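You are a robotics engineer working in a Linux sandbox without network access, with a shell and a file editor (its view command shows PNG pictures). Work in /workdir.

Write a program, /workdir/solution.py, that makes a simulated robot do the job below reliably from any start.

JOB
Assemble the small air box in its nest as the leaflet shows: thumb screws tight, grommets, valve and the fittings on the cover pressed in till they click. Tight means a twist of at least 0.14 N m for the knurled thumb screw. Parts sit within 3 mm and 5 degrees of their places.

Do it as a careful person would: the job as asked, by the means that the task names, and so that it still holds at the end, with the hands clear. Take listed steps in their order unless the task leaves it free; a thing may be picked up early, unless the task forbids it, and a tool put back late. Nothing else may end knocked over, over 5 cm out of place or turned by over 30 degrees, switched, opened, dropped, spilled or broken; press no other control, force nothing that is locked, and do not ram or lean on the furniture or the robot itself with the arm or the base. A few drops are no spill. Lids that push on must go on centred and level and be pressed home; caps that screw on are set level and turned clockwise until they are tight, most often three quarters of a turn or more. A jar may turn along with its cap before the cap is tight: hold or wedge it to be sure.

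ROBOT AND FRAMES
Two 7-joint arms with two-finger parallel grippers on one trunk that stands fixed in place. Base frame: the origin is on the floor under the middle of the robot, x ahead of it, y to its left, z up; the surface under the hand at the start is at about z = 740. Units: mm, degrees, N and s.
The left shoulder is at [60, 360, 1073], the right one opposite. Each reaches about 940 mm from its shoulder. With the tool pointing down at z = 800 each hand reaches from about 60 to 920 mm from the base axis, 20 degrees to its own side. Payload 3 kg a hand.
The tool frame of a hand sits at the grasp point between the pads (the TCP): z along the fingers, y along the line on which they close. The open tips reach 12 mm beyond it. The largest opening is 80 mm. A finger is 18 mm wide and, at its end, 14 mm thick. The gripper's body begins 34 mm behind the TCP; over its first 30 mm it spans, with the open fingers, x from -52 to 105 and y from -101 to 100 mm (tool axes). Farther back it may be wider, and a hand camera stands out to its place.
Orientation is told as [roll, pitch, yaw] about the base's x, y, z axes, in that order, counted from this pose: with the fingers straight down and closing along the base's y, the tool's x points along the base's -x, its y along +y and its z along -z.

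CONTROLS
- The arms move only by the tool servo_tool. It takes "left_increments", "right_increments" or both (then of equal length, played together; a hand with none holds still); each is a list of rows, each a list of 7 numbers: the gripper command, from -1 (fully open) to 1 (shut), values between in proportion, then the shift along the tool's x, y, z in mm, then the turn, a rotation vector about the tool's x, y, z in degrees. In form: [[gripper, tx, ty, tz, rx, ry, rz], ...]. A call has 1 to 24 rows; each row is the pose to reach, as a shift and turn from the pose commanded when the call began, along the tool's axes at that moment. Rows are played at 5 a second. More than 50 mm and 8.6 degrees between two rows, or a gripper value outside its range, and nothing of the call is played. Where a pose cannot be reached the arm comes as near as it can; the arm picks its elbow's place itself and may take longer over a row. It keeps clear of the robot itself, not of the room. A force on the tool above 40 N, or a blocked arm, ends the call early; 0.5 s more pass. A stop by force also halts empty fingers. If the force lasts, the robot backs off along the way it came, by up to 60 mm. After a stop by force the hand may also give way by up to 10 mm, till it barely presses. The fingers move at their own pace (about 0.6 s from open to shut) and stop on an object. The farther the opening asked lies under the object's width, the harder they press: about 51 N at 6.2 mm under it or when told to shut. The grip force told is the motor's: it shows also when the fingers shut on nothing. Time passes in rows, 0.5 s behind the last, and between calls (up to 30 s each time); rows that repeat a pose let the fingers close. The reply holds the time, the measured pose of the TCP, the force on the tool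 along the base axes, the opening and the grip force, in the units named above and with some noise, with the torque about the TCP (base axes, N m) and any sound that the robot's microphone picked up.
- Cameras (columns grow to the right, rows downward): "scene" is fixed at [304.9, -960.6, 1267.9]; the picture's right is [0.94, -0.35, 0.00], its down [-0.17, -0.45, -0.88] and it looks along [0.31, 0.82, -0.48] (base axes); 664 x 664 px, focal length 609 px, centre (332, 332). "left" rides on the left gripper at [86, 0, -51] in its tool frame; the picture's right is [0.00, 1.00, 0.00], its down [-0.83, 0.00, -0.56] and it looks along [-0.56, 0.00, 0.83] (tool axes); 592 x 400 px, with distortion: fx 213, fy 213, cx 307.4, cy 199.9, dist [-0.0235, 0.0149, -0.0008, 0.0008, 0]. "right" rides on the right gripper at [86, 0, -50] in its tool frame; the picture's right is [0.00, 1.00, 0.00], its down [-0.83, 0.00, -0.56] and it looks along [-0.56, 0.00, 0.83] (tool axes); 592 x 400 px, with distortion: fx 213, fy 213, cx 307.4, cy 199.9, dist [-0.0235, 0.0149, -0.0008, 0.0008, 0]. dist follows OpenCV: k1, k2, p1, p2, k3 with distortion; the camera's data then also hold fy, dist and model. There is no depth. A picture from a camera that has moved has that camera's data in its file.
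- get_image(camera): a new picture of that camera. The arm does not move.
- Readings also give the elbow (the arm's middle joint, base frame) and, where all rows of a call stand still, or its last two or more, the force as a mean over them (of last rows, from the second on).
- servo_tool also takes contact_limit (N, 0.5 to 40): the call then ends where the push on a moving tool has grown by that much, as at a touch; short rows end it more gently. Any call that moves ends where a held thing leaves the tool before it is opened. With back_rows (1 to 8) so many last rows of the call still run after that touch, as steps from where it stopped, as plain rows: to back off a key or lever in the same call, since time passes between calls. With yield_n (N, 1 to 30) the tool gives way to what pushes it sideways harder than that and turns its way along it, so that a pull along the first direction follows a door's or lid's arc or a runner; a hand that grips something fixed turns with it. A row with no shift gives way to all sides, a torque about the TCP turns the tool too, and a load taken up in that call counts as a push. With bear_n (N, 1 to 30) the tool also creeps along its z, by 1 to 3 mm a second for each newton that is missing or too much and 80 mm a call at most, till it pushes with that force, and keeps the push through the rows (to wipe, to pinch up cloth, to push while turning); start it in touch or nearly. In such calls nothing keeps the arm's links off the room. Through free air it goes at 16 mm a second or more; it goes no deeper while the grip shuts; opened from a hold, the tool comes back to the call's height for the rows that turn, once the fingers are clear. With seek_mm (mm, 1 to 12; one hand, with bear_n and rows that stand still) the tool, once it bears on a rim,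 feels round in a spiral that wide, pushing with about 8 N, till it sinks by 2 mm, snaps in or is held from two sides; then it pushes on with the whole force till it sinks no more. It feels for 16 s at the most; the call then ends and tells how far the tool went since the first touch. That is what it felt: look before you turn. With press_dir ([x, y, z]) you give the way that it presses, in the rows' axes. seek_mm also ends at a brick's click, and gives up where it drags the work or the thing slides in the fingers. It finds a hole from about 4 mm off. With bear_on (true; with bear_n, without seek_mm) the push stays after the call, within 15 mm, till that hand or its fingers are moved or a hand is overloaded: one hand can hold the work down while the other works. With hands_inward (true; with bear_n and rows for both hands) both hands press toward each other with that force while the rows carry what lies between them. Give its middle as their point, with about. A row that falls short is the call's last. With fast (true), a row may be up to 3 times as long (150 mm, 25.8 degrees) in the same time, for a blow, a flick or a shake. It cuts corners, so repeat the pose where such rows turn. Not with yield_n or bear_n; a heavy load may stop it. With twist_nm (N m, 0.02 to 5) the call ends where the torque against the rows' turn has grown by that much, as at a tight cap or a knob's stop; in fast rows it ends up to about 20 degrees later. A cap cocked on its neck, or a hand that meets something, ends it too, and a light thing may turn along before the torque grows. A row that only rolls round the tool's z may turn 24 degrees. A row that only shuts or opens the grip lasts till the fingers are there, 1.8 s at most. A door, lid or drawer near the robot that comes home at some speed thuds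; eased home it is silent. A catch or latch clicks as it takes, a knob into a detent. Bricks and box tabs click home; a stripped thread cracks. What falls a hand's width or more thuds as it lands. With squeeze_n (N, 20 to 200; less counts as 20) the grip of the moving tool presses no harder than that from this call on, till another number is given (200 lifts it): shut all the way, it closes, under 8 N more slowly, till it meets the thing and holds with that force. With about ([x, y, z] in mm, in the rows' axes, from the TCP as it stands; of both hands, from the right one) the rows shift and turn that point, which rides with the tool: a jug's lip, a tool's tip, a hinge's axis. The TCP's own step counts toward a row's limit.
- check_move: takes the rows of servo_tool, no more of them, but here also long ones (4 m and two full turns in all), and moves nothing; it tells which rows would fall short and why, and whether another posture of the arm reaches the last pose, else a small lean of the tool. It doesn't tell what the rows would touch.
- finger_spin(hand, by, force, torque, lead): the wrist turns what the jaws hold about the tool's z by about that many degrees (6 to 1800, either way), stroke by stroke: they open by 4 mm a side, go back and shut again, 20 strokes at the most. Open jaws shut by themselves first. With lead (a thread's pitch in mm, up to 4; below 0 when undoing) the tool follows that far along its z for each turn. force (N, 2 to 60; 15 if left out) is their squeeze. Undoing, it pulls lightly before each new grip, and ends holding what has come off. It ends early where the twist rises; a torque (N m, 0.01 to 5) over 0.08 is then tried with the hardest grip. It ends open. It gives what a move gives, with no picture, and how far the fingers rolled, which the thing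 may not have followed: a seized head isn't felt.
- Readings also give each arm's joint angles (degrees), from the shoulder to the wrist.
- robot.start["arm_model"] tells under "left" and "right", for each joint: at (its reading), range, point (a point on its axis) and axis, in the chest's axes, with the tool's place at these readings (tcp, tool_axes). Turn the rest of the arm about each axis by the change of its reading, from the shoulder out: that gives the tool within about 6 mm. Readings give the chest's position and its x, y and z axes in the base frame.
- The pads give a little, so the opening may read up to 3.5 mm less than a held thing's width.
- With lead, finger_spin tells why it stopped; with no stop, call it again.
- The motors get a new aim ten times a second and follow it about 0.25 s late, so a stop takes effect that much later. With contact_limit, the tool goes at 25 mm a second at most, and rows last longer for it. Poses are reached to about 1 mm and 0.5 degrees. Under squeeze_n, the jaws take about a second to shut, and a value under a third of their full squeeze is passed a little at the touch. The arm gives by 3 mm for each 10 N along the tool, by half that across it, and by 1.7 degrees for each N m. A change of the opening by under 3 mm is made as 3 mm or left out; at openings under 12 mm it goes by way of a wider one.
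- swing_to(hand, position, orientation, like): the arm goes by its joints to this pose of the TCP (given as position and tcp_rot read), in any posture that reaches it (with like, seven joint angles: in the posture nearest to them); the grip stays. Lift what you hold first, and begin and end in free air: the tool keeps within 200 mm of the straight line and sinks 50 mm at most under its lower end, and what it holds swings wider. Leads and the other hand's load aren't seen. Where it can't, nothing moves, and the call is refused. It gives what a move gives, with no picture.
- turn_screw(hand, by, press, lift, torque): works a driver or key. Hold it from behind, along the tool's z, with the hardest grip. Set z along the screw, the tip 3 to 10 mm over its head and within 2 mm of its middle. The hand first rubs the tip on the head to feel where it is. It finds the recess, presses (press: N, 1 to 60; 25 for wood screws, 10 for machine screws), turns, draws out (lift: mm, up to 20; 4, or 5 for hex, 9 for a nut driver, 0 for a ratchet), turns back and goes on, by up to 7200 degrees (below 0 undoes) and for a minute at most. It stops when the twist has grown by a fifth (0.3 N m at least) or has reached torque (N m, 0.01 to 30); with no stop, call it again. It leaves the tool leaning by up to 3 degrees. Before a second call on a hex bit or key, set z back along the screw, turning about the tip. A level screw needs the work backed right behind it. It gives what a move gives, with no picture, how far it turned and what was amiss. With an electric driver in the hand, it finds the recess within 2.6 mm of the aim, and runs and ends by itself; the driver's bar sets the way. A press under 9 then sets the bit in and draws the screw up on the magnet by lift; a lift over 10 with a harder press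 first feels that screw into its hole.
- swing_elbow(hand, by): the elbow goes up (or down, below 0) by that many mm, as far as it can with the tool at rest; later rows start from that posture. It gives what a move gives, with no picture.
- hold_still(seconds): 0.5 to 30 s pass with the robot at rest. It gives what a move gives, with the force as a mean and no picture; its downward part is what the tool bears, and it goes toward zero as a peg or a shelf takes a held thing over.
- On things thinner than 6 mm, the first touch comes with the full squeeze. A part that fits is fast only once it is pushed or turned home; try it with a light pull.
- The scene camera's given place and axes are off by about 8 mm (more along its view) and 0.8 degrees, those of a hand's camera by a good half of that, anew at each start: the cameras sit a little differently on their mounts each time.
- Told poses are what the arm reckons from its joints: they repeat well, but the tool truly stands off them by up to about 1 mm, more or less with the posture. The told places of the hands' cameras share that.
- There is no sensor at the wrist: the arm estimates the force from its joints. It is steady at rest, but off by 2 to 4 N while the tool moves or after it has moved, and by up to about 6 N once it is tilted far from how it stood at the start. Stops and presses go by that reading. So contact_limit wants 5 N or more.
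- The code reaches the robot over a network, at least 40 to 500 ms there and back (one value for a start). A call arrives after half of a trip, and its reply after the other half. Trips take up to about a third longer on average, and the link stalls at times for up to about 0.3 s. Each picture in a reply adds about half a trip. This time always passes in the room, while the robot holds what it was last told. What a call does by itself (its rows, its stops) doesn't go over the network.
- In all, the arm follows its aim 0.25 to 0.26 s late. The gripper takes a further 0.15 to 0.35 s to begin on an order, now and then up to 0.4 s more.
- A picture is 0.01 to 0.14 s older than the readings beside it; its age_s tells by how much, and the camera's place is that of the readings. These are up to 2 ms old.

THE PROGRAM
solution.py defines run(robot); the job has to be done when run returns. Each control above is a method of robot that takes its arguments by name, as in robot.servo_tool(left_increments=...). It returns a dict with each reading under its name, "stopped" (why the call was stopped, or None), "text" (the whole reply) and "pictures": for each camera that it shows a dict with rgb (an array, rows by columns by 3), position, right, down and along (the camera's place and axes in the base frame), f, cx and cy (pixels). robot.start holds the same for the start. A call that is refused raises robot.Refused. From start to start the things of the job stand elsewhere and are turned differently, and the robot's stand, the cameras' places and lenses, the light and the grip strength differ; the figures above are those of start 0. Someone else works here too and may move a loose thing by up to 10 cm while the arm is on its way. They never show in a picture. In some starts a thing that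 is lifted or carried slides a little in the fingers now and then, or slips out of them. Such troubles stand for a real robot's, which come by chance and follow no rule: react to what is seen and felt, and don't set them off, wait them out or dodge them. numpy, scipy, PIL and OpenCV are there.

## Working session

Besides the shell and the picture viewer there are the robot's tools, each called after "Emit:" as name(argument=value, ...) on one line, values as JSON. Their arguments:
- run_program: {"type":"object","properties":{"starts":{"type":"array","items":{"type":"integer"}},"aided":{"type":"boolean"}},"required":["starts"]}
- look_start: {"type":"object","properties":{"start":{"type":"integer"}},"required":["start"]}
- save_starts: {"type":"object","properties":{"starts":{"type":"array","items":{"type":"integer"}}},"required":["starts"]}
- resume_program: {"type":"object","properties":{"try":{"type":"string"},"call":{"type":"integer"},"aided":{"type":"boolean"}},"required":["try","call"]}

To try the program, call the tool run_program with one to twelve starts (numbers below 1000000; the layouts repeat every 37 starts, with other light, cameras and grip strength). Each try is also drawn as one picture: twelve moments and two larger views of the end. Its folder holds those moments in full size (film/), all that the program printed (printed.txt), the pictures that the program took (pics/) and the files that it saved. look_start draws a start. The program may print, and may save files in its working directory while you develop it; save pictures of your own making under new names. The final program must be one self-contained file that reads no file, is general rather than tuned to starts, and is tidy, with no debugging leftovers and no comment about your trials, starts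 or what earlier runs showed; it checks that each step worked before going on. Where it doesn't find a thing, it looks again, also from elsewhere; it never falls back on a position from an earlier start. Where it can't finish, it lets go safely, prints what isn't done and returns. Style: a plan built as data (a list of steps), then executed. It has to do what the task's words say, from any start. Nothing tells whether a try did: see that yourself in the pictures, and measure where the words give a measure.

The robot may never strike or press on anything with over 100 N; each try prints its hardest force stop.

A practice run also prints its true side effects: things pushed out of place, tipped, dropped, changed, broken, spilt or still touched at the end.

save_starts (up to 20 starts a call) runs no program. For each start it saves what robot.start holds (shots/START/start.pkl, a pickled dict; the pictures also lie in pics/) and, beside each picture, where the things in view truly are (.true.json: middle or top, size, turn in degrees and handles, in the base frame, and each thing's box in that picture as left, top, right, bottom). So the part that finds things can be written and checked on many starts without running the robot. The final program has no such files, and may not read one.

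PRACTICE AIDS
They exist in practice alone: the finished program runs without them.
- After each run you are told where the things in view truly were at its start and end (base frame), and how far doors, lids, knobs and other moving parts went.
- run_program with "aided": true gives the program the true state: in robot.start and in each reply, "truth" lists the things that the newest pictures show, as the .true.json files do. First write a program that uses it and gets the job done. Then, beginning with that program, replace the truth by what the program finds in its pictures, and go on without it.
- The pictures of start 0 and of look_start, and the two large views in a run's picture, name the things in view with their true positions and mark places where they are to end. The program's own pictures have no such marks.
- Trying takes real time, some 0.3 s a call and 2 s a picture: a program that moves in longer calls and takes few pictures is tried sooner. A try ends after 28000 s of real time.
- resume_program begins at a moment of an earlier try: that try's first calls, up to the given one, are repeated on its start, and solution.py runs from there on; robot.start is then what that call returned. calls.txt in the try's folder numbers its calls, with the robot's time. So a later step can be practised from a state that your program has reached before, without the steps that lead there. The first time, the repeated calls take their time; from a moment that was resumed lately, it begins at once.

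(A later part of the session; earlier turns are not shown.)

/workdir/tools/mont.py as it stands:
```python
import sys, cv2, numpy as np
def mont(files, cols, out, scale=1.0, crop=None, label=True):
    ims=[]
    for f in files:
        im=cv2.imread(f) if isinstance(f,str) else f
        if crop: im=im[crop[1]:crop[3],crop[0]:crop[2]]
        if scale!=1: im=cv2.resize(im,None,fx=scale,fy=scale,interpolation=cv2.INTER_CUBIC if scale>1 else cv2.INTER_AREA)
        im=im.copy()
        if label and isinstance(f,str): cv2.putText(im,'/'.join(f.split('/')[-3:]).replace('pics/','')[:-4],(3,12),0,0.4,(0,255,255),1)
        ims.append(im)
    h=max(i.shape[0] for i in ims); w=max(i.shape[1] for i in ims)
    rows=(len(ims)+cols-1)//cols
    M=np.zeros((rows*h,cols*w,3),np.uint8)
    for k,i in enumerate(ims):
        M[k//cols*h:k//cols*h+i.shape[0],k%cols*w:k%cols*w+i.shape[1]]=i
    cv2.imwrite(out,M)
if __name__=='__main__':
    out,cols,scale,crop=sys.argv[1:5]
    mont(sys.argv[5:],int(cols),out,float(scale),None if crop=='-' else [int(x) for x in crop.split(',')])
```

```bash
cd /workdir && grep -v swing runs/032_start79/log.txt | sed -n 40,150p | cut -c1-200
```

```text
[202 356s]   way L w22/36 d0y45-u0y-90 t0 (0.1/0.1)
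[210 376s]     feel 0.5 z760.1 xy[ 0.2 -0.5] 
[211 377s]     grip True w16.4/21.6 gf6.7
[213 379s]     load [-0.   0.8 -0.1] [ 0.3  1.8 -0. ] s0.37 w16.4 gf7.1
[213 379s]   insert
[216 386s]     load [0.  0.7 0.4] [ 0.1  0.1 -0. ] s0.37 w16.4 gf6.3
[216 386s]     sighted housing [ 0.1 -0.5  0.5] 0.4 s0.58 n1
[223 397s]     feel -0.3 z779.6 xy[0.4 0.2] 
[225 399s]   released at [118.6 -32.8  18.7] tilt 0.2
[226 400s] STEP 4 press grommet try 1 cpu 44
[230 408s]     feel 5.6 z788.6 xy[ 0.5 -0.1] touch
[231 408s]      heard snap
[231 410s]     bear(30, 8) d[-0.1  0.  -1.3] z787.3 F[-13.1  10.9  30. ]
[233 412s] STEP 5 fit_part grommet try 1 cpu 45
[233 412s]   look over [ 464.  764. -155.  145.]
[259 451s]   stock(8 views): grommet[685.8   0.1 759.2] t88 s0.31 | missing []
[265 465s]   measured grommet[684.    7.9 769.5] t106 s0.27 local [-7.2 74.2 29.5] moved 13.0 166 (was s0.31)
[273 478s]   measured grommet[680.4  -6.4 758.8] t110 s0.36 local [ 7.1 70.6 18.8] moved 8.4 162 (was s0.31)
[273 478s]   REFUTED grommet[685.8   0.1 759.2] t88 s0.31
[273 478s]   look over [ 500.  800. -149.  151.]
[292 503s]   stock(8 views): grommet[584.8 114.1 770.4] t95 s0.34 | missing []
[301 525s]   measured grommet[579.6 118.8 772.6] t150 s0.24 local [-118.3  -30.    32.6] moved 7.4 68 (was s0.34)
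[301 525s]   REFUTED grommet[584.8 114.1 770.4] t95 s0.34
[301 525s]   look over [ 280.  580. -149.  151.]
[323 562s]   stock(8 views): | missing ['grommet']
[323 562s]   look over [ 720. 1020. -149.  151.]
[341 589s]   measured screw[798.6 -23.4 764.9] t0 s0.59 local [ 24.4 188.7  24.9] moved 0.8 0 (was s0.59)
[341 589s]   stock(8 views): | missing ['grommet']
[341 589s]   look over [ 500.  800. -409. -109.]
[358 615s]   measured bung[ 780.5 -272.4  762.8] t0 s0.55 local [273.4 170.1  22.8] moved 0.4 0 (was s0.71)
[358 615s]   measured bush[ 676.8 -160.1  752.5] t0 s0.68 local [160.8  66.7  12.5] moved 0.4 0 (was s0.62)
[358 615s]   measured bush[ 592.2 -157.5  752.5] t0 s0.52 local [158.1 -17.9  12.5] moved 0.0 0 (was s0.54)
[358 615s]   measured straightener[ 781.7 -319.4  765.3] t0 s0.51 local [320.3 171.2  25.3] moved 0.5 0 (was s0.67)
[358 615s]   measured screw[ 656.2 -210.5  747.9] t75 s0.44 local [211.2  46.    7.9] moved 0.6 1 (was s0.49)
[358 615s]   measured sensor[ 786.4 -197.7  755.7] t0 s0.48 local [198.7 176.2  15.7] moved 0.8 0 (was s0.50)
[358 615s]   stock(8 views): grommet[ 641.2 -118.6  756.6] t0 s0.33 | missing []
[366 634s]   measured grommet[ 645.5 -120.5  758. ] t13 s0.38 local [121.2  35.4  18. ] moved 4.9 13 (was s0.33)
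[382 657s]   measured grommet[ 644.  -118.3  756.7] t180 s0.42 local [119.   34.   16.7] moved 2.8 180 (was s0.33)
[382 657s]   way R w22/36 u45y-90-d29y120 t90 (3.1/4.8) > R w22/36 u45y120-d45y75 t0 (0.8/1.9)
[391 685s]     feel 0.2 z763.5 xy[0.2 0.6] 
[392 687s]     grip False w29.6/21.6 gf28.2
[393 688s] !! fit_part: the jaws did not close on the grommet as planned
[394 690s] STEP 5 fit_part grommet try 2 cpu 79
[405 706s]   measured grommet[ 650.1 -118.   758.2] t29 s0.45 local [118.7  40.   18.2] moved 6.3 151 (was s0.42)
[419 729s]   measured grommet[ 645.4 -119.1  756.4] t180 s0.39 local [119.8  35.3  16.4] moved 1.6 0 (was s0.42)
[419 729s]   way R w22/36 u8y-90-u7y-15 t180 (2.3/2.4) > R w13/27 d30y105-u44y120 t90 (1.9/4.4) > R w22/36 u45y-60-d45y75 t0 (0.8/1.9)
[423 744s] !! fit_part: the grommet has moved
[424 746s] STEP 5 fit_part grommet try 3 cpu 89
[434 761s]   measured grommet[ 642.8 -118.7  767. ] t154 s0.40 local [119.4  32.7  27. ] moved 10.9 26 (was s0.39)
[446 784s]   measured grommet[ 645.3 -119.3  756.5] t180 s0.37 local [119.9  35.2  16.5] moved 0.3 0 (was s0.39)
[446 784s]   way R w22/36 u8y-90-u7y-15 t180 (1.3/1.4) > R w13/27 d30y105-u44y120 t90 (1.9/4.4) > R w22/36 u45y-60-d45y75 t0 (0.8/1.9)
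[450 799s] !! fit_part: the grommet has moved
[451 801s] STEP 5 fit_part grommet try 4 cpu 99
[460 818s]   measured grommet[ 641.8 -122.6  759.3] t26 s0.37 local [123.3  31.7  19.3] moved 5.6 154 (was s0.37)
[469 835s]   measured grommet[ 639.4 -114.   758.7] t36 s0.35 local [114.6  29.4  18.7] moved 8.2 144 (was s0.37)
[469 835s]   REFUTED grommet[ 645.3 -119.3  756.5] t180 s0.37
[469 835s]   look over [ 495.  795. -269.   31.]
[495 869s]   measured bush[ 676.8 -160.   752.5] t0 s0.60 local [160.8  66.6  12.5] moved 0.5 0 (was s0.62)
[495 869s]   measured bush[ 592.4 -157.7  752.5] t0 s0.60 local [158.3 -17.7  12.5] moved 0.7 0 (was s0.54)
[495 869s]   measured screw[ 655.6 -210.8  747.9] t75 s0.46 local [211.5  45.4   7.9] moved 0.3 0 (was s0.49)
[495 869s]   stock(8 views): grommet[677.  -11.4 775.4] t72 s0.31 | missing []
[503 887s]   measured grommet[674.5 -17.7 791.2] t98 s0.22 local [18.5 64.7 51.2] moved 17.2 26 (was s0.31)
[503 887s]   REFUTED grommet[677.  -11.4 775.4] t72 s0.31
[503 887s]   look over [ 500.  800. -149.  151.]
[521 911s]   stock(8 views): grommet[690.4 -33.1 754.6] t122 s0.41 | missing []
[530 930s]   measured grommet[683.  -32.9 751.1] t87 s0.22 local [33.7 73.1 11.1] moved 8.2 36 (was s0.41)
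[530 930s]   REFUTED grommet[690.4 -33.1 754.6] t122 s0.41
[530 930s]   look over [ 500.  800. -409. -109.]
[546 954s]   measured bung[ 780.2 -272.3  762.8] t0 s0.56 local [273.3 169.8  22.8] moved 0.1 0 (was s0.71)
[546 954s]   measured bush[ 676.8 -160.   752.5] t0 s0.59 local [160.8  66.7  12.5] moved 0.5 0 (was s0.62)
[546 954s]   measured bush[ 592.2 -157.6  752.5] t0 s0.61 local [158.1 -17.9  12.5] moved 0.7 0 (was s0.54)
[546 954s]   measured straightener[ 781.3 -319.5  765.3] t0 s0.54 local [320.4 170.9  25.3] moved 0.3 0 (was s0.67)
[546 954s]   measured screw[ 656.3 -210.4  747.9] t75 s0.45 local [211.1  46.    7.9] moved 0.7 2 (was s0.49)
[546 954s]   measured sensor[ 786.5 -197.2  755.4] t0 s0.49 local [198.2 176.3  15.4] moved 0.7 0 (was s0.50)
[546 954s]   stock(8 views): grommet[ 582.8 -120.4  771. ] t116 s0.31 | missing []
[556 980s]   measured grommet[ 576.3 -120.4  771.6] t149 s0.27 local [120.9 -33.7  31.6] moved 6.5 92 (was s0.31)
[566 999s]   measured grommet[ 578.4 -121.4  765.4] t23 s0.34 local [121.9 -31.6  25.4] moved 7.2 96 (was s0.31)
[566 999s]   REFUTED grommet[ 582.8 -120.4  771. ] t116 s0.31
[566 999s]   look over [ 280.  580. -149.  151.]
[585 1029s]   stock(8 views): | missing ['grommet']
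[585 1029s]   look over [ 720. 1020. -149.  151.]
[605 1059s]   measured screw[798.7 -23.6 765.3] t0 s0.64 local [ 24.6 188.9  25.3] moved 1.1 0 (was s0.59)
[605 1059s]   stock(8 views): | missing ['grommet']
[605 1059s]   look over [ 280.  580. -409. -109.]
[627 1089s]   measured cover[ 474.7 -316.3  769. ] t0 s0.63 local [ 316.6 -135.7   29. ] moved 0.3 0 (was s0.62)
[627 1089s]   stock(8 views): | missing ['grommet']
[627 1089s]   look over [ 720. 1020. -409. -109.]
[647 1118s]   measured bung[ 780.2 -272.6  762.8] t0 s0.61 local [273.6 169.8  22.8] moved 0.4 0 (was s0.71)
[647 1118s]   measured elbow[ 843.2 -309.3  748.1] t90 s0.50 local [310.4 232.7   8.1] moved 2.5 19 (was s0.33)
[647 1118s]   measured straightener[ 781.1 -319.7  765.3] t0 s0.57 local [320.6 170.7  25.3] moved 0.6 0 (was s0.67)
[647 1118s]   measured screw[ 836.4 -228.8  747.9] t75 s0.46 local [229.8 226.1   7.9] moved 0.6 0 (was s0.46)
[647 1118s]   measured baffle[ 924.9 -330.3  751. ] t0 s0.44 local [331.5 314.4  11. ] moved 0.9 0 (was s0.47)
[647 1118s]   measured sensor[ 786.  -197.4  755.1] t0 s0.49 local [198.4 175.8  15.1] moved 0.8 0 (was s0.50)
[647 1118s]   stock(8 views): | missing ['grommet']
[647 1118s]   look over [500. 800. 111. 411.]
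[668 1156s]   measured filter[541.9 282.2 758.2] t0 s0.70 local [-281.8  -67.3   18.2] moved 0.7 0 (was s0.66)
[668 1156s]   measured valve[718.3 313.8 749. ] t180 s0.64 local [-313.   109.1    9. ] moved 4.8 33 (was s0.50)
[668 1156s]   measured bush[716.1 249.8 752.5] t0 s0.70 local [-249.   106.9   12.5] moved 0.3 0 (was s0.70)
[668 1156s]   measured screw[677.7 173.  747.9] t75 s0.52 local [-172.3   68.3    7.9] moved 0.2 0 (was s0.51)
[668 1156s]   stock(8 views): grommet[575.4 117.6 765. ] t2 s0.52 | missing []
[674 1171s]   measured grommet[575.1 118.5 765.8] t0 s0.54 local [-117.9  -34.5   25.8] moved 1.2 2 (was s0.52)
[674 1171s]   way L w22/36 u0y-90-u0y-90 t0 (0.2/0.2)
[682 1186s]     feel -0.3 z778.0 xy[-0.2 -0.3] 
[683 1188s]     grip True w19.9/21.6 gf27.6
[684 1188s]      heard pop
[685 1189s]     load [-0.2 -0.2  0.1] [ 0.   1.6 -0. ] s0.48 w19.9 gf26.9
[685 1189s]   insert
[688 1194s]     load [0.2 0.  0.5] [-0.  -1.7 -0. ] s0.35 w19.9 gf27.4
[688 1194s]     sighted housing [0.1 0.4 0.3] 0.1 s0.49 n1
[692 1201s]     feel 2.5 z783.5 xy[ 0.5 -0.3] touch
[694 1204s]   released at [117.9  34.7  21.3] tilt 0.2
```

```bash
cd /workdir && cat src/30_view.py
```

```text
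# ------------------------------------------------------------------ pictures

def sample(image, uv, how=cv2.INTER_LINEAR):
    """The image's values at pixel positions (0 outside it)."""
    at = np.asarray(uv, "f4").reshape(-1, 2)
    padded = np.pad(at, ((0, -len(at) % 256 or 256), (0, 0))).reshape(-1, 256, 2)
    values = cv2.remap(image, padded, None, how).reshape(-1, *image.shape[2:])
    return values[:len(at)].reshape(uv.shape[:-1] + image.shape[2:])


class Rig:
    """The corrections to an arm's told places: of its camera on the tool, and of the tool in the room."""

    def __init__(self):
        self.mount, self.offset = np.eye(4), np.zeros(3)


class View:
    """A picture from a hand's camera, with the told pose of the tool."""

    def __init__(self, picture, rig, tool, opening):
        self.rgb, self.rig, self.tool, self.opening = picture["rgb"], rig, tool, opening
        u, _, vt = np.linalg.svd(np.array([picture[k] for k in ("right", "down", "along")], float).T)
        self.camera = frame(CAMERA, tool[:3, :3].T @ u @ vt)
        self.f = np.array([picture["f"], picture.get("fy", picture["f"])], float)
        self.centre = np.array([picture["cx"], picture["cy"]], float)
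        self.dist = np.array(picture.get("dist", [0] * 5), float)
        self._edges = self._free = self._colours = None

    @property
    def pose(self):
        pose = self.tool @ self.camera @ self.rig.mount
        pose[:3, 3] += self.rig.offset
        return pose

    @property
    def eye(self):
        return self.pose[:3, 3]

    def from_tool(self, squash=1.0):
        """The same view in the frame of the camera's hand, whose jaws may squash things to a share of their width."""
        view = copy.copy(self)
        view.tool = frame(-self.rig.offset, np.diag([1, squash, 1]))
        return view

    def project(self, points):
        pose = self.pose
        q = (points - pose[:3, 3]) @ pose[:3, :3]
        z = np.maximum(q[..., 2], 1e-3)
        x, y = np.clip(q[..., 0] / z, -2.5, 2.5), np.clip(q[..., 1] / z, -2.5, 2.5)
        k1, k2, p1, p2, k3 = self.dist
        r2 = x * x + y * y
        radial = 1 + r2 * (k1 + r2 * (k2 + r2 * k3))
        return np.stack([x * radial + 2 * p1 * x * y + p2 * (r2 + 2 * x * x),
                         y * radial + p1 * (r2 + 2 * y * y) + 2 * p2 * x * y], -1) * self.f + self.centre

    @property
    def free(self):
        """Where the picture is not covered by the camera's own hand."""
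        if self._free is None:
            covered = np.ones(self.rgb.shape[:2], "u1")
            covered[1:352, 1:-1] = 0
            for box in finger_boxes(self.opening):
                corners = self.from_tool().project(np.array(list(itertools.product(*box.T))))
                cv2.fillConvexPoly(covered, cv2.convexHull(np.round(corners).astype("i4")), 1)
            self._free = 1 - cv2.dilate(covered, np.ones((5, 5), "u1"))
        return self._free

    def shows(self, points):
        return sample(self.free, self.project(points), cv2.INTER_NEAREST) > 0

    def edges(self, uv=None):
        """The relative contrast at pixels, as a vector at twice the gradient's angle."""
        if self._edges is None:
            image = cv2.GaussianBlur(self.rgb.astype("f4"), (0, 0), 0.6)
            gx, gy = (cv2.Scharr(image, -1, *d, scale=1 / 32) for d in ((1, 0), (0, 1)))
            doubled = np.dstack([(gx * gx - gy * gy).mean(2), (2 * gx * gy).mean(2)])
            level = cv2.blur(image.mean(2), (5, 5)) + 60
            doubled /= (np.sqrt(np.hypot(doubled[..., 0], doubled[..., 1]) + 1e-6) * level)[..., None]
            self._edges = (doubled * 1e4).astype("i2")
        return (self._edges if uv is None else sample(self._edges, uv)) * np.float32(1e-4)

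    def colours(self, uv=None):
        """The colours at pixels, relative to the bare table in the same light."""
        if self._colours is None:
            image = cv2.GaussianBlur(self.rgb.astype("f4"), (0, 0), 0.7)
            grey = image[:260:4, ::4].reshape(-1, 3)
            grey = grey[grey.min(1) >= min(0.72, np.percentile(grey.min(1) / (grey.max(1) + 1), 90)) * grey.max(1)]
            image /= np.median(grey[grey.sum(1) >= np.percentile(grey.sum(1), 60)], 0) + 1
            light = cv2.morphologyEx(cv2.blur(image.max(2), (5, 5)), cv2.MORPH_CLOSE, np.ones((51, 51), "u1"))
            self._colours = (160 * image / cv2.blur(light, (15, 15)).clip(0.65, 1.2)[..., None]).clip(0, 255).astype("u1")
        return (self._colours if uv is None else sample(self._colours, uv)) / np.float32(160)


FAINT = 0.02        # the relative contrast at which an edge counts half


@dataclass(eq=False)
class Thing:
    kind: str
    shape: Shape
    pose: np.ndarray
    score: float = 0.0

    @property
    def middle(self):
        return place(self.pose, self.shape.middle)

    @property
    def skin(self):
        return place(self.pose, self.shape.skin)

    def at(self, pose):
        return Thing(self.kind, self.shape, pose, self.score)

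    def hides(self, points, eye):
        back = inverse(self.pose)
        sight, middle = unit(points - eye), self.middle - eye
        near = np.flatnonzero((np.linalg.norm(np.cross(sight, middle), axis=1) < self.shape.radius)
                              & (np.linalg.norm(points - eye, axis=1) > np.linalg.norm(middle) - self.shape.radius))
        hidden = np.zeros(len(points), bool)
        hidden[near] = self.shape.hides(place(back, points[near]), place(back, eye))
        return hidden


def seen_edges(thing, view, others=()):
    """The thing's edge samples that a view should show, and the weight of each."""
    i, silhouette = thing.shape.outline(place(inverse(thing.pose), view.eye))
    points = place(thing.pose, thing.shape.points[i])
    keep = view.shows(points)
    for other in others:
        keep[keep] = ~other.hides(points[keep], view.eye)
    return i[keep], (thing.shape.lengths[i] * np.where(silhouette, 1.0, 0.6))[keep]


def edge_pixels(thing, view, i):
    """Edge samples as points, pixels, normals in the picture and pixels per mm along those normals."""
    points = place(thing.pose, thing.shape.points[i])
    uv = view.project(points)
    slopes = np.stack([view.project(points + 0.1 * axis) - uv for axis in (X, Y, Z)], -1) * 10
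    along = unit(np.einsum("nij,nj->ni", slopes, thing.shape.tangents[i] @ thing.pose[:3, :3].T))
    normals = np.c_[-along[:, 1], along[:, 0]]
    return points, uv, normals, np.einsum("ni,nij->nj", normals, slopes)


def doubled(normals):
    return np.stack([normals[..., 0] ** 2 - normals[..., 1] ** 2, 2 * normals[..., 0] * normals[..., 1]], -1)


def match_edges(thing, view, i, reach):
    """Looks for each edge sample across its line: its point, pixels per mm, offset in pixels and strength."""
    points, uv, normals, slopes = edge_pixels(thing, view, i)
    steps = np.arange(-np.ceil(reach) - 1, np.ceil(reach) + 2)
    contrast = np.sum(view.edges(uv[:, None] + normals[:, None] * steps[:, None])
                      * doubled(normals)[:, None], -1).clip(0)
    before, here, after = contrast[:, :-2], contrast[:, 1:-1], contrast[:, 2:]
    strength = np.where((here >= before) & (here > after), here ** 2 / (here ** 2 + FAINT ** 2), 0)
    offsets = steps[1:-1] + 0.5 * (after - before) / np.maximum(2 * here - before - after, 1e-6)
    best = np.argmax(strength * (0.3 + here) / (1 + (offsets / (0.6 * reach)) ** 2), axis=1)
    rows = np.arange(len(i))
    return points, slopes, offsets[rows, best].clip(-reach - 1, reach + 1), strength[rows, best]


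def robust_solve(J, offsets, weights, scale, prior, wish=0.0):
    """Least squares with outliers weighed down; prior is each unknown's stiffness toward its wish."""
    x = np.zeros(J.shape[1])
    for _ in range(3):
        w = weights / (1 + ((offsets - J @ x) / scale) ** 2) ** 2
        x = np.linalg.solve(J.T @ (J * w[:, None]) + np.diag(prior), J.T @ (w * offsets) + prior * wish)
    return x


def motion_rows(points, slopes, about):
    """Pixels per mm of shift and per degree of turn about a point."""
    return np.c_[slopes, np.radians(np.cross(points - about, slopes))]


def nudged(T, x, about):
    return shifted(twisted(T, turn(unit(x[3:]), np.linalg.norm(x[3:])), about), x[:3])


ANY_WAY = np.array([1, 1, 1, 0.1, 0.1, 0.1]) * 0.3      # stiffness against shifts and turns in a fit
LEVEL = np.array([0.3, 0.3, 0.3, 1e9, 1e9, 0.03])
RESTING = np.array([0.3, 0.3, 1e9, 1e9, 1e9, 0.03])
SLIDING = np.array([1, 1, 1e9, 1e9, 1e9, 1])
NEARLY = np.array([3, 3, 10, 1e9, 1e9, 3])
IN_JAWS = np.array([6, 3, 1.5, 1, 0.15, 1])             # in the tool frame


def fit(thing, views, others=(), reaches=(6, 4, 3, 2, 1.5), stiff=ANY_WAY, anchor=None):
    """The thing moved onto the edges in the views, and drawn toward the anchor's pose if there is one.
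    Its score is the share of its edges that are there."""
    thing = thing.at(thing.pose)
    others = [o for o in others if o is not thing]
    seen = looked_from = None
    for reach in reaches:
        if seen is None or gap(looked_from, thing.pose)[0] > 3 or gap(looked_from, thing.pose)[1] > 4:
            seen, looked_from = [(v, *seen_edges(thing, v, others)) for v in views], thing.pose
            seen = [s for s in seen if len(s[1]) > 5]
        if not seen:
            thing.score = 0.0
            return thing
        points, slopes, offsets, strength = map(np.concatenate,
                                                zip(*(match_edges(thing, v, i, reach) for v, i, _ in seen)))
        weights = np.concatenate([w for _, _, w in seen])
        J = motion_rows(points, slopes, thing.middle)
        wish = np.r_[anchor.middle - thing.middle, rotvec(anchor.pose[:3, :3] @ thing.pose[:3, :3].T)] if anchor else 0.0
        x = robust_solve(J, offsets, weights * strength, max(0.7 * reach, 1.0), stiff, wish)
        thing.pose = nudged(thing.pose, x, thing.middle)
    thing.score = np.sum(weights * strength * np.exp(-0.5 * ((offsets - J @ x) / 0.8) ** 2)) / (weights.sum() + 15)
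    return thing


def pad_edges():
    """Edges of the dark pads on the open fingers, in the tool frame."""
    lines = np.array([((9, 41.5, 9.4), (9, 47, 9.4)), ((9, 49.1, -4), (9, 49.1, 7)),
                      ((-9, 41.5, -5.2), (-9, 46.5, -5.2)), ((6, 48.2, -5.6), (-7, 48.2, -5.6))])
    a, b = np.concatenate([lines, lines * (1, -1, 1)]).transpose(1, 0, 2)
    points = a + (b - a) * np.linspace(0, 1, 5)[:, None, None]
    return Thing("pads", SimpleNamespace(points=points.reshape(-1, 3), tangents=np.tile(unit(b - a), (5, 1))), np.eye(4))


def calibrate(things, views, reaches=(18, 15, 12, 10, 8, 6, 5, 5, 4, 3, 2, 2, 1.5)):
    """Fits things that rest on the table as one, together with the rigs of the views, which also show the pads."""
    rigs, about, pads = list(dict.fromkeys(v.rig for v in views)), things[0].middle, pad_edges()
    prior = np.concatenate([RESTING] + [[15.0] * 3 + [300.0] * 3 + [150.0] * 3] * len(rigs))
    seen = [(t, v, *seen_edges(t, v, [o for o in things if o is not t])) for t in things for v in views]
    seen, on_pads = [s for s in seen if len(s[2]) > 20], []
    for rig in rigs:
        view = next(v for v in views if v.rig is rig).from_tool()
        view.rgb, view._edges = sum(v.rgb / np.float32(sum(w.rig is rig for w in views)) for v in views if v.rig is rig), None
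        on_pads.append((pads, view, np.arange(len(pads.shape.points)), 100))
    for reach in reaches:
        rows = []
        for thing, view, i, weights in seen + on_pads * (reach < 6):
            if thing is pads:
                view.tool = frame(-view.rig.offset)
            points, slopes, offsets, strength = match_edges(thing, view, i, reach)
            J, k = np.zeros((len(i), len(prior))), 6 + 9 * rigs.index(view.rig)
            J[:, k:k + 6] = -motion_rows(place(inverse(view.pose), points), slopes @ view.pose[:3, :3], 0)
            if thing is not pads:
                J[:, :6], J[:, k + 6:k + 9] = motion_rows(points, slopes, about), -slopes
            rows.append((J, offsets, weights * strength))
        wish = np.concatenate([np.zeros(6)] + [-np.r_[rig.mount[:3, 3], rotvec(rig.mount[:3, :3]), rig.offset] for rig in rigs])
        x = robust_solve(*map(np.concatenate, zip(*rows)), max(0.7 * reach, 1.0), prior, wish)
        for thing in things:
            thing.pose = nudged(thing.pose, x[:6], about)
        for rig, step in zip(rigs, x[6:].reshape(-1, 9)):
            rig.mount, rig.offset = rig.mount @ nudged(np.eye(4), step[:6], np.zeros(3)), rig.offset + step[6:]
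    for view in views:
        view._free = None
```

```bash
cd /workdir && cat tools/looks.py tools/dev.py tools/sum.py; ls runs/032_start79/pics | head -8; ls runs/032_start79/pics | wc -l; du -sh runs; df -h /workdir | tail -1
```

```text
from dev import *
import json
def looks(run):
    d=sorted(glob.glob(f'/workdir/runs/{run}*'))[0]; out=[]
    with open(d+'/looks.pkl','rb') as f:
        while True:
            try: x=pickle.load(f)
            except EOFError: break
            x['dir']=d; out.append(x)
    P=sorted((p for p in glob.glob(d+'/pics/*.png') if re.search(r'/\d+_(left|right).png',p) and '/000_' not in p),key=lambda p:int(p.split('/')[-1].split('_')[0]))
    for x,p in zip(out,P[max(len(P)-len(out),0):] if len(P)>len(out)+1 else P): x['png']=p
    return out
def view_of(x,mount=None):
    p=x['png']; j=json.load(open(p[:-4]+'.json')); j['rgb']=cv2.imread(p)[...,::-1].copy()
    v=View(j,rig_of(x['mount']) if mount is None else mount,x['tool'],x['opening']); v.call=x['call']; v.who=x['who']; v.side=x['side']
    if 'told' in x: v.told=x['told']
    return v
def things_of(x): return [Thing(k,SHAPES[k],T.astype(float),1) for k,T in x['things']]
def held_of(x): return x['held'] and Thing(x['held'][0],SHAPES[x['held'][0]],shifted(x['tool'],rig_of(x['mount']).offset)@x['held'][1])
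def dT(T):
    R=T[:3,:3]; l=angle(R[:,2],-Z); return f"{'u' if R[2,0]>0 else 'd'}{l:.0f}"+(f"r{abs(angle(R[:,1],Z)-90):.0f}" if abs(R[2,1])>.1 else '')+f"y{heading(T@frame(R=DOWN)):.0f}"
def dway(r): return r and ' > '.join(f'{"LR"[m.arm]}{"*"*m.start.pinched} w{m.width:.0f}/{m.opening:.0f} {dT(m.take)}-{dT(m.give)} t{tilt(m.end.thing.pose):.0f}{"H"*bool(m.end.seat)} ({m.effort:.1f}/{m.price:.1f})' for m in r)
def fake_job(start,things):
    j=Job(SimpleNamespace(start=start),Counter(s[1].kind for s in PLAN if Job.fit_part in s)); j.things=things; return j
def job_at(run,call):
    x=[x for x in looks(run) if x['call']<=call][-1]; return fake_job(pickle.load(open(sorted(glob.glob(x['dir']+'/state*.pkl'))[0],'rb'))['start'],things_of(x))
def dsite(s):
    p=(s.prices+s.grasps[2]).min(0); out={}
    for k in np.argsort(p):
        if p[k]<np.inf: G=s.grasps[0][k]; out.setdefault((round(s.grasps[1][k]),round(np.degrees(np.arctan2(G[2,0],-G[2,2])))),round(p[k],1))
    return ' '.join(f'w{w}a{a}:{v}' for (w,a),v in sorted(out.items()))
import sys,pickle,glob,time,re; sys.path.insert(0,'/workdir/tools')
from mont import mont
for _f in sorted(glob.glob('/workdir/src/[1-8]*.py')): exec(compile(open(_f).read(),_f,'exec'))
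np.set_printoptions(precision=2,suppress=True,linewidth=170)
def load_views(path,mounts=None):
    mounts=mounts or {'left':Rig(),'right':Rig()}; out=[]
    for d in pickle.load(open(path,'rb')):
        v=View(d,mounts[d['side']],frame(d['p'],d['Rt']),d['w']); v.tag=d['tag']; v.side=d['side']; v.raw=d; out.append(v)
    return out,mounts
def overlay(view,things,others=(),focus=None,size=300,pad=1.35,gain=1.0,s=None):
    t=focus or things[0]; uv=view.project(t.skin); uv=uv.clip([0,0],view.rgb.shape[1::-1]); c=(uv.min(0)+uv.max(0))/2; h=max(np.ptp(uv,axis=0).max()/2*pad,12)
    if s: c=np.array(view.rgb.shape[1::-1])/2; k=s; sz=(int(2*c[0]*s),int(2*c[1]*s))
    else: k=size/2/h; sz=(size,size)
    M=np.array([[k,0,sz[0]/2-k*c[0]],[0,k,sz[1]/2-k*c[1]]])
    im=cv2.warpAffine((255*(view.rgb[...,::-1]/255.)**(1/gain)).astype('u1'),M,sz,flags=cv2.INTER_CUBIC)
    for t in things:
        i,w=seen_edges(t,view,[o for o in list(others)+list(things) if o is not t])
        for p in view.project(place(t.pose,t.shape.points[i]))@M[:,:2].T+M[:,2]:
            cv2.circle(im,tuple(np.round(p*8).astype(int)),7,(255,0,255) if t.kind in('elbow',) else (0,255,0),-1,cv2.LINE_AA,3)
    return im
def near_views(t,views,k=8,dmax=260):
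    l=[(np.linalg.norm(v.eye-t.middle),n) for n,v in enumerate(views) if v.shows(t.skin[::7]).mean()>(0.8 if t.shape.radius<45 else 0.4)]
    return [views[n] for d,n in sorted(l)[:k] if d<dmax]
class D:
    def __init__(s,d): s.__dict__.update(d)
def refine(models,reaches=(4,3,3,2,2,1.5,1.5),mounts=(),pr=1.0,quiet=False):
    """models: list of (make,P,fixed,step,[(thing,views,stiff,others)]). Optimises dimensions, poses and (optionally) mounts."""
    from scipy.spatial import cKDTree
    for reach in reaches:
        prior=[]; blocks=[]
        for make,P,fixed,step,inst in models:
            keys=[k for k in P if k not in fixed]
            raw=lambda P:np.vstack([p.edges(step) for p in make(D(P)) if p.drawn])
            sh=Shape(make(D(P)),step); r0=raw(P); idx=cKDTree(r0[:,:12]).query(np.c_[sh.points,sh.tangents,sh.face1,sh.face2])[1]; dP=[]
            for k in keys:
                for e in (1e-5,-1e-5):
                    r=raw({**P,k:P[k]+e})
                    if len(r)==len(r0): break
                dP.append((r[idx,:3]-r0[idx,:3])/e if len(r)==len(r0) else 0*sh.points)
            dP=np.stack(dP,-1) if keys else np.zeros((len(idx),3,0))
            k0=len(prior); prior+=[pr]*len(keys); ii=[]
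            for t,vs,s,o in inst: t.shape=sh; ii.append(len(prior)); prior+=list(s)
            blocks.append((keys,dP,k0,ii))
        m0=len(prior); prior+=([.5]*3+[20.]*3)*len(mounts); prior=np.array(prior); rows=[]
        for (make,P,fixed,step,inst),(keys,dP,k0,ii) in zip(models,blocks):
            for (t,vs,_,oth),n in zip(inst,ii):
                for v in vs:
                    i,w=seen_edges(t,v,oth)
                    if len(i)<6: continue
                    pts,sl,off,st=match_edges(t,v,i,reach); J=np.zeros((len(i),len(prior)),'f4'); J[:,n:n+6]=motion_rows(pts,sl,t.middle)
                    J[:,k0:k0+len(keys)]=np.einsum('ni,nik->nk',sl@t.pose[:3,:3],dP[i])
                    for j,m in enumerate(mounts):
                        if v.mount is m: J[:,m0+6*j:m0+6*j+6]=-motion_rows(place(inverse(v.pose),pts),sl@v.pose[:3,:3],0)
                    rows.append((J,off,w*st))
        J,off,w=map(np.concatenate,zip(*rows)); x=robust_solve(J,off,w,max(.7*reach,1),prior)
        for (make,P,fixed,step,inst),(keys,dP,k0,ii) in zip(models,blocks):
            for (t,_,_,_),n in zip(inst,ii): t.pose=nudged(t.pose,x[n:n+6],t.middle)
            for k,d in zip(keys,x[k0:]): P[k]+=d
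        for j,m in enumerate(mounts): m[:]=m@nudged(np.eye(4),x[m0+6*j:m0+6*j+6],np.zeros(3))
    for make,P,fixed,step,inst in models:
        sh=Shape(make(D(P)),step)
        for t,vs,s,o in inst: t.shape=sh; t.score=fit(t,vs,o,(1.5,),s).score
        if quiet: continue
        print(inst[0][0].kind,' '.join(f'{k}={v:.1f}' for k,v in P.items()))
        for t,_,_,_ in inst: print('   ',t.pose[:3,3],'mid',t.middle,'yaw %.1f tilt %.1f score %.2f'%(heading(t.pose),tilt(t.pose),t.score))
    for m in mounts: print('mount',m[:3,3],rotvec(m[:3,:3]))
    print('median off %.2f'%np.median(abs(off[w>0.3])))
def mk(kind,make,P,pose,step=1.5): return Thing(kind,Shape(make(D(P)),step),pose)
def survey_path(s):
    return sorted(p[:-9]+'views.pkl' for p in glob.glob(f'/workdir/runs/*_start{s}/start.pkl'))[0]
def truth_of(V):
    out=[]
    for v in V:
        t=v.raw.get('truth') or []; t=t['things'] if isinstance(t,dict) else t
        for x in t:
            if not any(o['name']==x['name'] and np.linalg.norm(np.subtract(o['centre'],x['centre']))<4 for o in out): out.append(x)
    return out
def mosaic(V,z=740,s=0.6,box=(250,1080,-720,720)):
    xs=np.arange(box[1],box[0],-1/s); ys=np.arange(box[3],box[2],-1/s); P=np.stack([*np.meshgrid(xs,ys,indexing='ij'),np.full((len(xs),len(ys)),z)],-1)
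    im=np.zeros(P.shape,'u1'); best=np.full(P.shape[:2],1e9)
    for v in V:
        uv=v.project(P).astype('f4'); d=np.where((cv2.remap(v.free,uv,None,0)>0)&((P-v.eye)@v.pose[:3,2]>20),np.linalg.norm(P-v.eye,axis=-1),1e9); m=d<best; best[m]=d[m]; im[m]=cv2.remap(v.rgb,uv,None,1)[m][:,::-1]
    return im
def survey(s):
    M,W=pickle.load(open(f'/workdir/v/large{s}.pkl','rb')); V,M=load_views(survey_path(s),{k:rig_of(m) for k,m in M.items()})
    return V,M,[Thing(k,SHAPES[k],T,1) for k,T in W]

def rig_of(m):
    r=Rig()
    if isinstance(m,tuple): r.mount,r.offset=m
    else: r.mount=m
    return r
import sys,glob,re
for d in sorted(glob.glob(f'/workdir/runs/{sys.argv[1]}_start*'),key=lambda d:int(d.split('start')[1])):
    s=int(d.split('start')[1]); out=[]; step=''; n=dict(peck=0,over=0,swing=0,down=0)
    try: L=open(d+'/log.txt').read().split('\n')
    except: continue
    for l in L:
        m=re.search(r'STEP (\d+) (\w+) (\w*)',l)
        if m: step=f'{m[1]}{m[3][:4]}'
        c=l[1:].split(' ')[0]
        if '!!' in l: out.append(f'{step}@{c} '+re.sub(r'^\w+: ','',l.split('!! ')[1]))
        elif 'REFUTED' in l: out.append(f'{step}@{c} REF')
        elif 'heard' in l and 'snap' not in l: out.append(f'{step}@{c} '+l.split(']')[1].strip())
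        elif 'out of reach' in l or 'left the tool' in l: out.append(f'{step}@{c} '+('reach' if 'reach' in l else 'LEFT'))
        n['over']+='look over' in l; n['swing']+='swing' in l; n['down']+='set_down' in l
    print(f'== {s} (L{s%37}) at {step} {L[-2][:14] if len(L)>1 else ""} over{n["over"]} swing{n["swing"]} down{n["down"]}:',' | '.join(out))
000_left.json
000_left.png
000_right.json
000_right.png
000_scene.json
000_scene.png
003_right.json
003_right.png
980
6.1G	runs
/dev/vda        252G  7.7G   74G  10% /
```

```bash
cd /workdir && ls && wc -l src/* && cat mk.sh
```

```text
exp
log.txt
mk.sh
pics
runs
shots
solution.py
src
src_c4
src_c5
src_c6
src_c7
start0
tools
v
    90 src/10_geom.py
   150 src/20_shape.py
   102 src/25_parts.py
    89 src/28_hand.py
   252 src/30_view.py
   146 src/40_arm.py
   320 src/50_find.py
   233 src/60_plan.py
   201 src/65_bench.py
   381 src/70_job.py
    58 src/80_run.py
  2022 total
#!/bin/bash
# mk.sh [STOP [RUN STEP]] builds a logging solution.py; mk.sh final builds the plain one
cd /workdir
if [ "$1" = final ]; then cat src/[1-8]*.py > solution.py; else
cat src/[1-8]*.py exp/debug.py > solution.py; echo "STOP=${1:-99}" >> solution.py
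if [ -n "$2" ]; then r=$2; echo "RESUME=('$r',$3)" >> solution.py; python3 -c "import pickle;print('$r call',pickle.load(open('runs/$r/state$3.pkl','rb'))['call'])"; else echo "RESUME=None" >> solution.py; fi; fi
python3 -c "import solution" && python3 -m pyflakes solution.py 2>/dev/null | head
```

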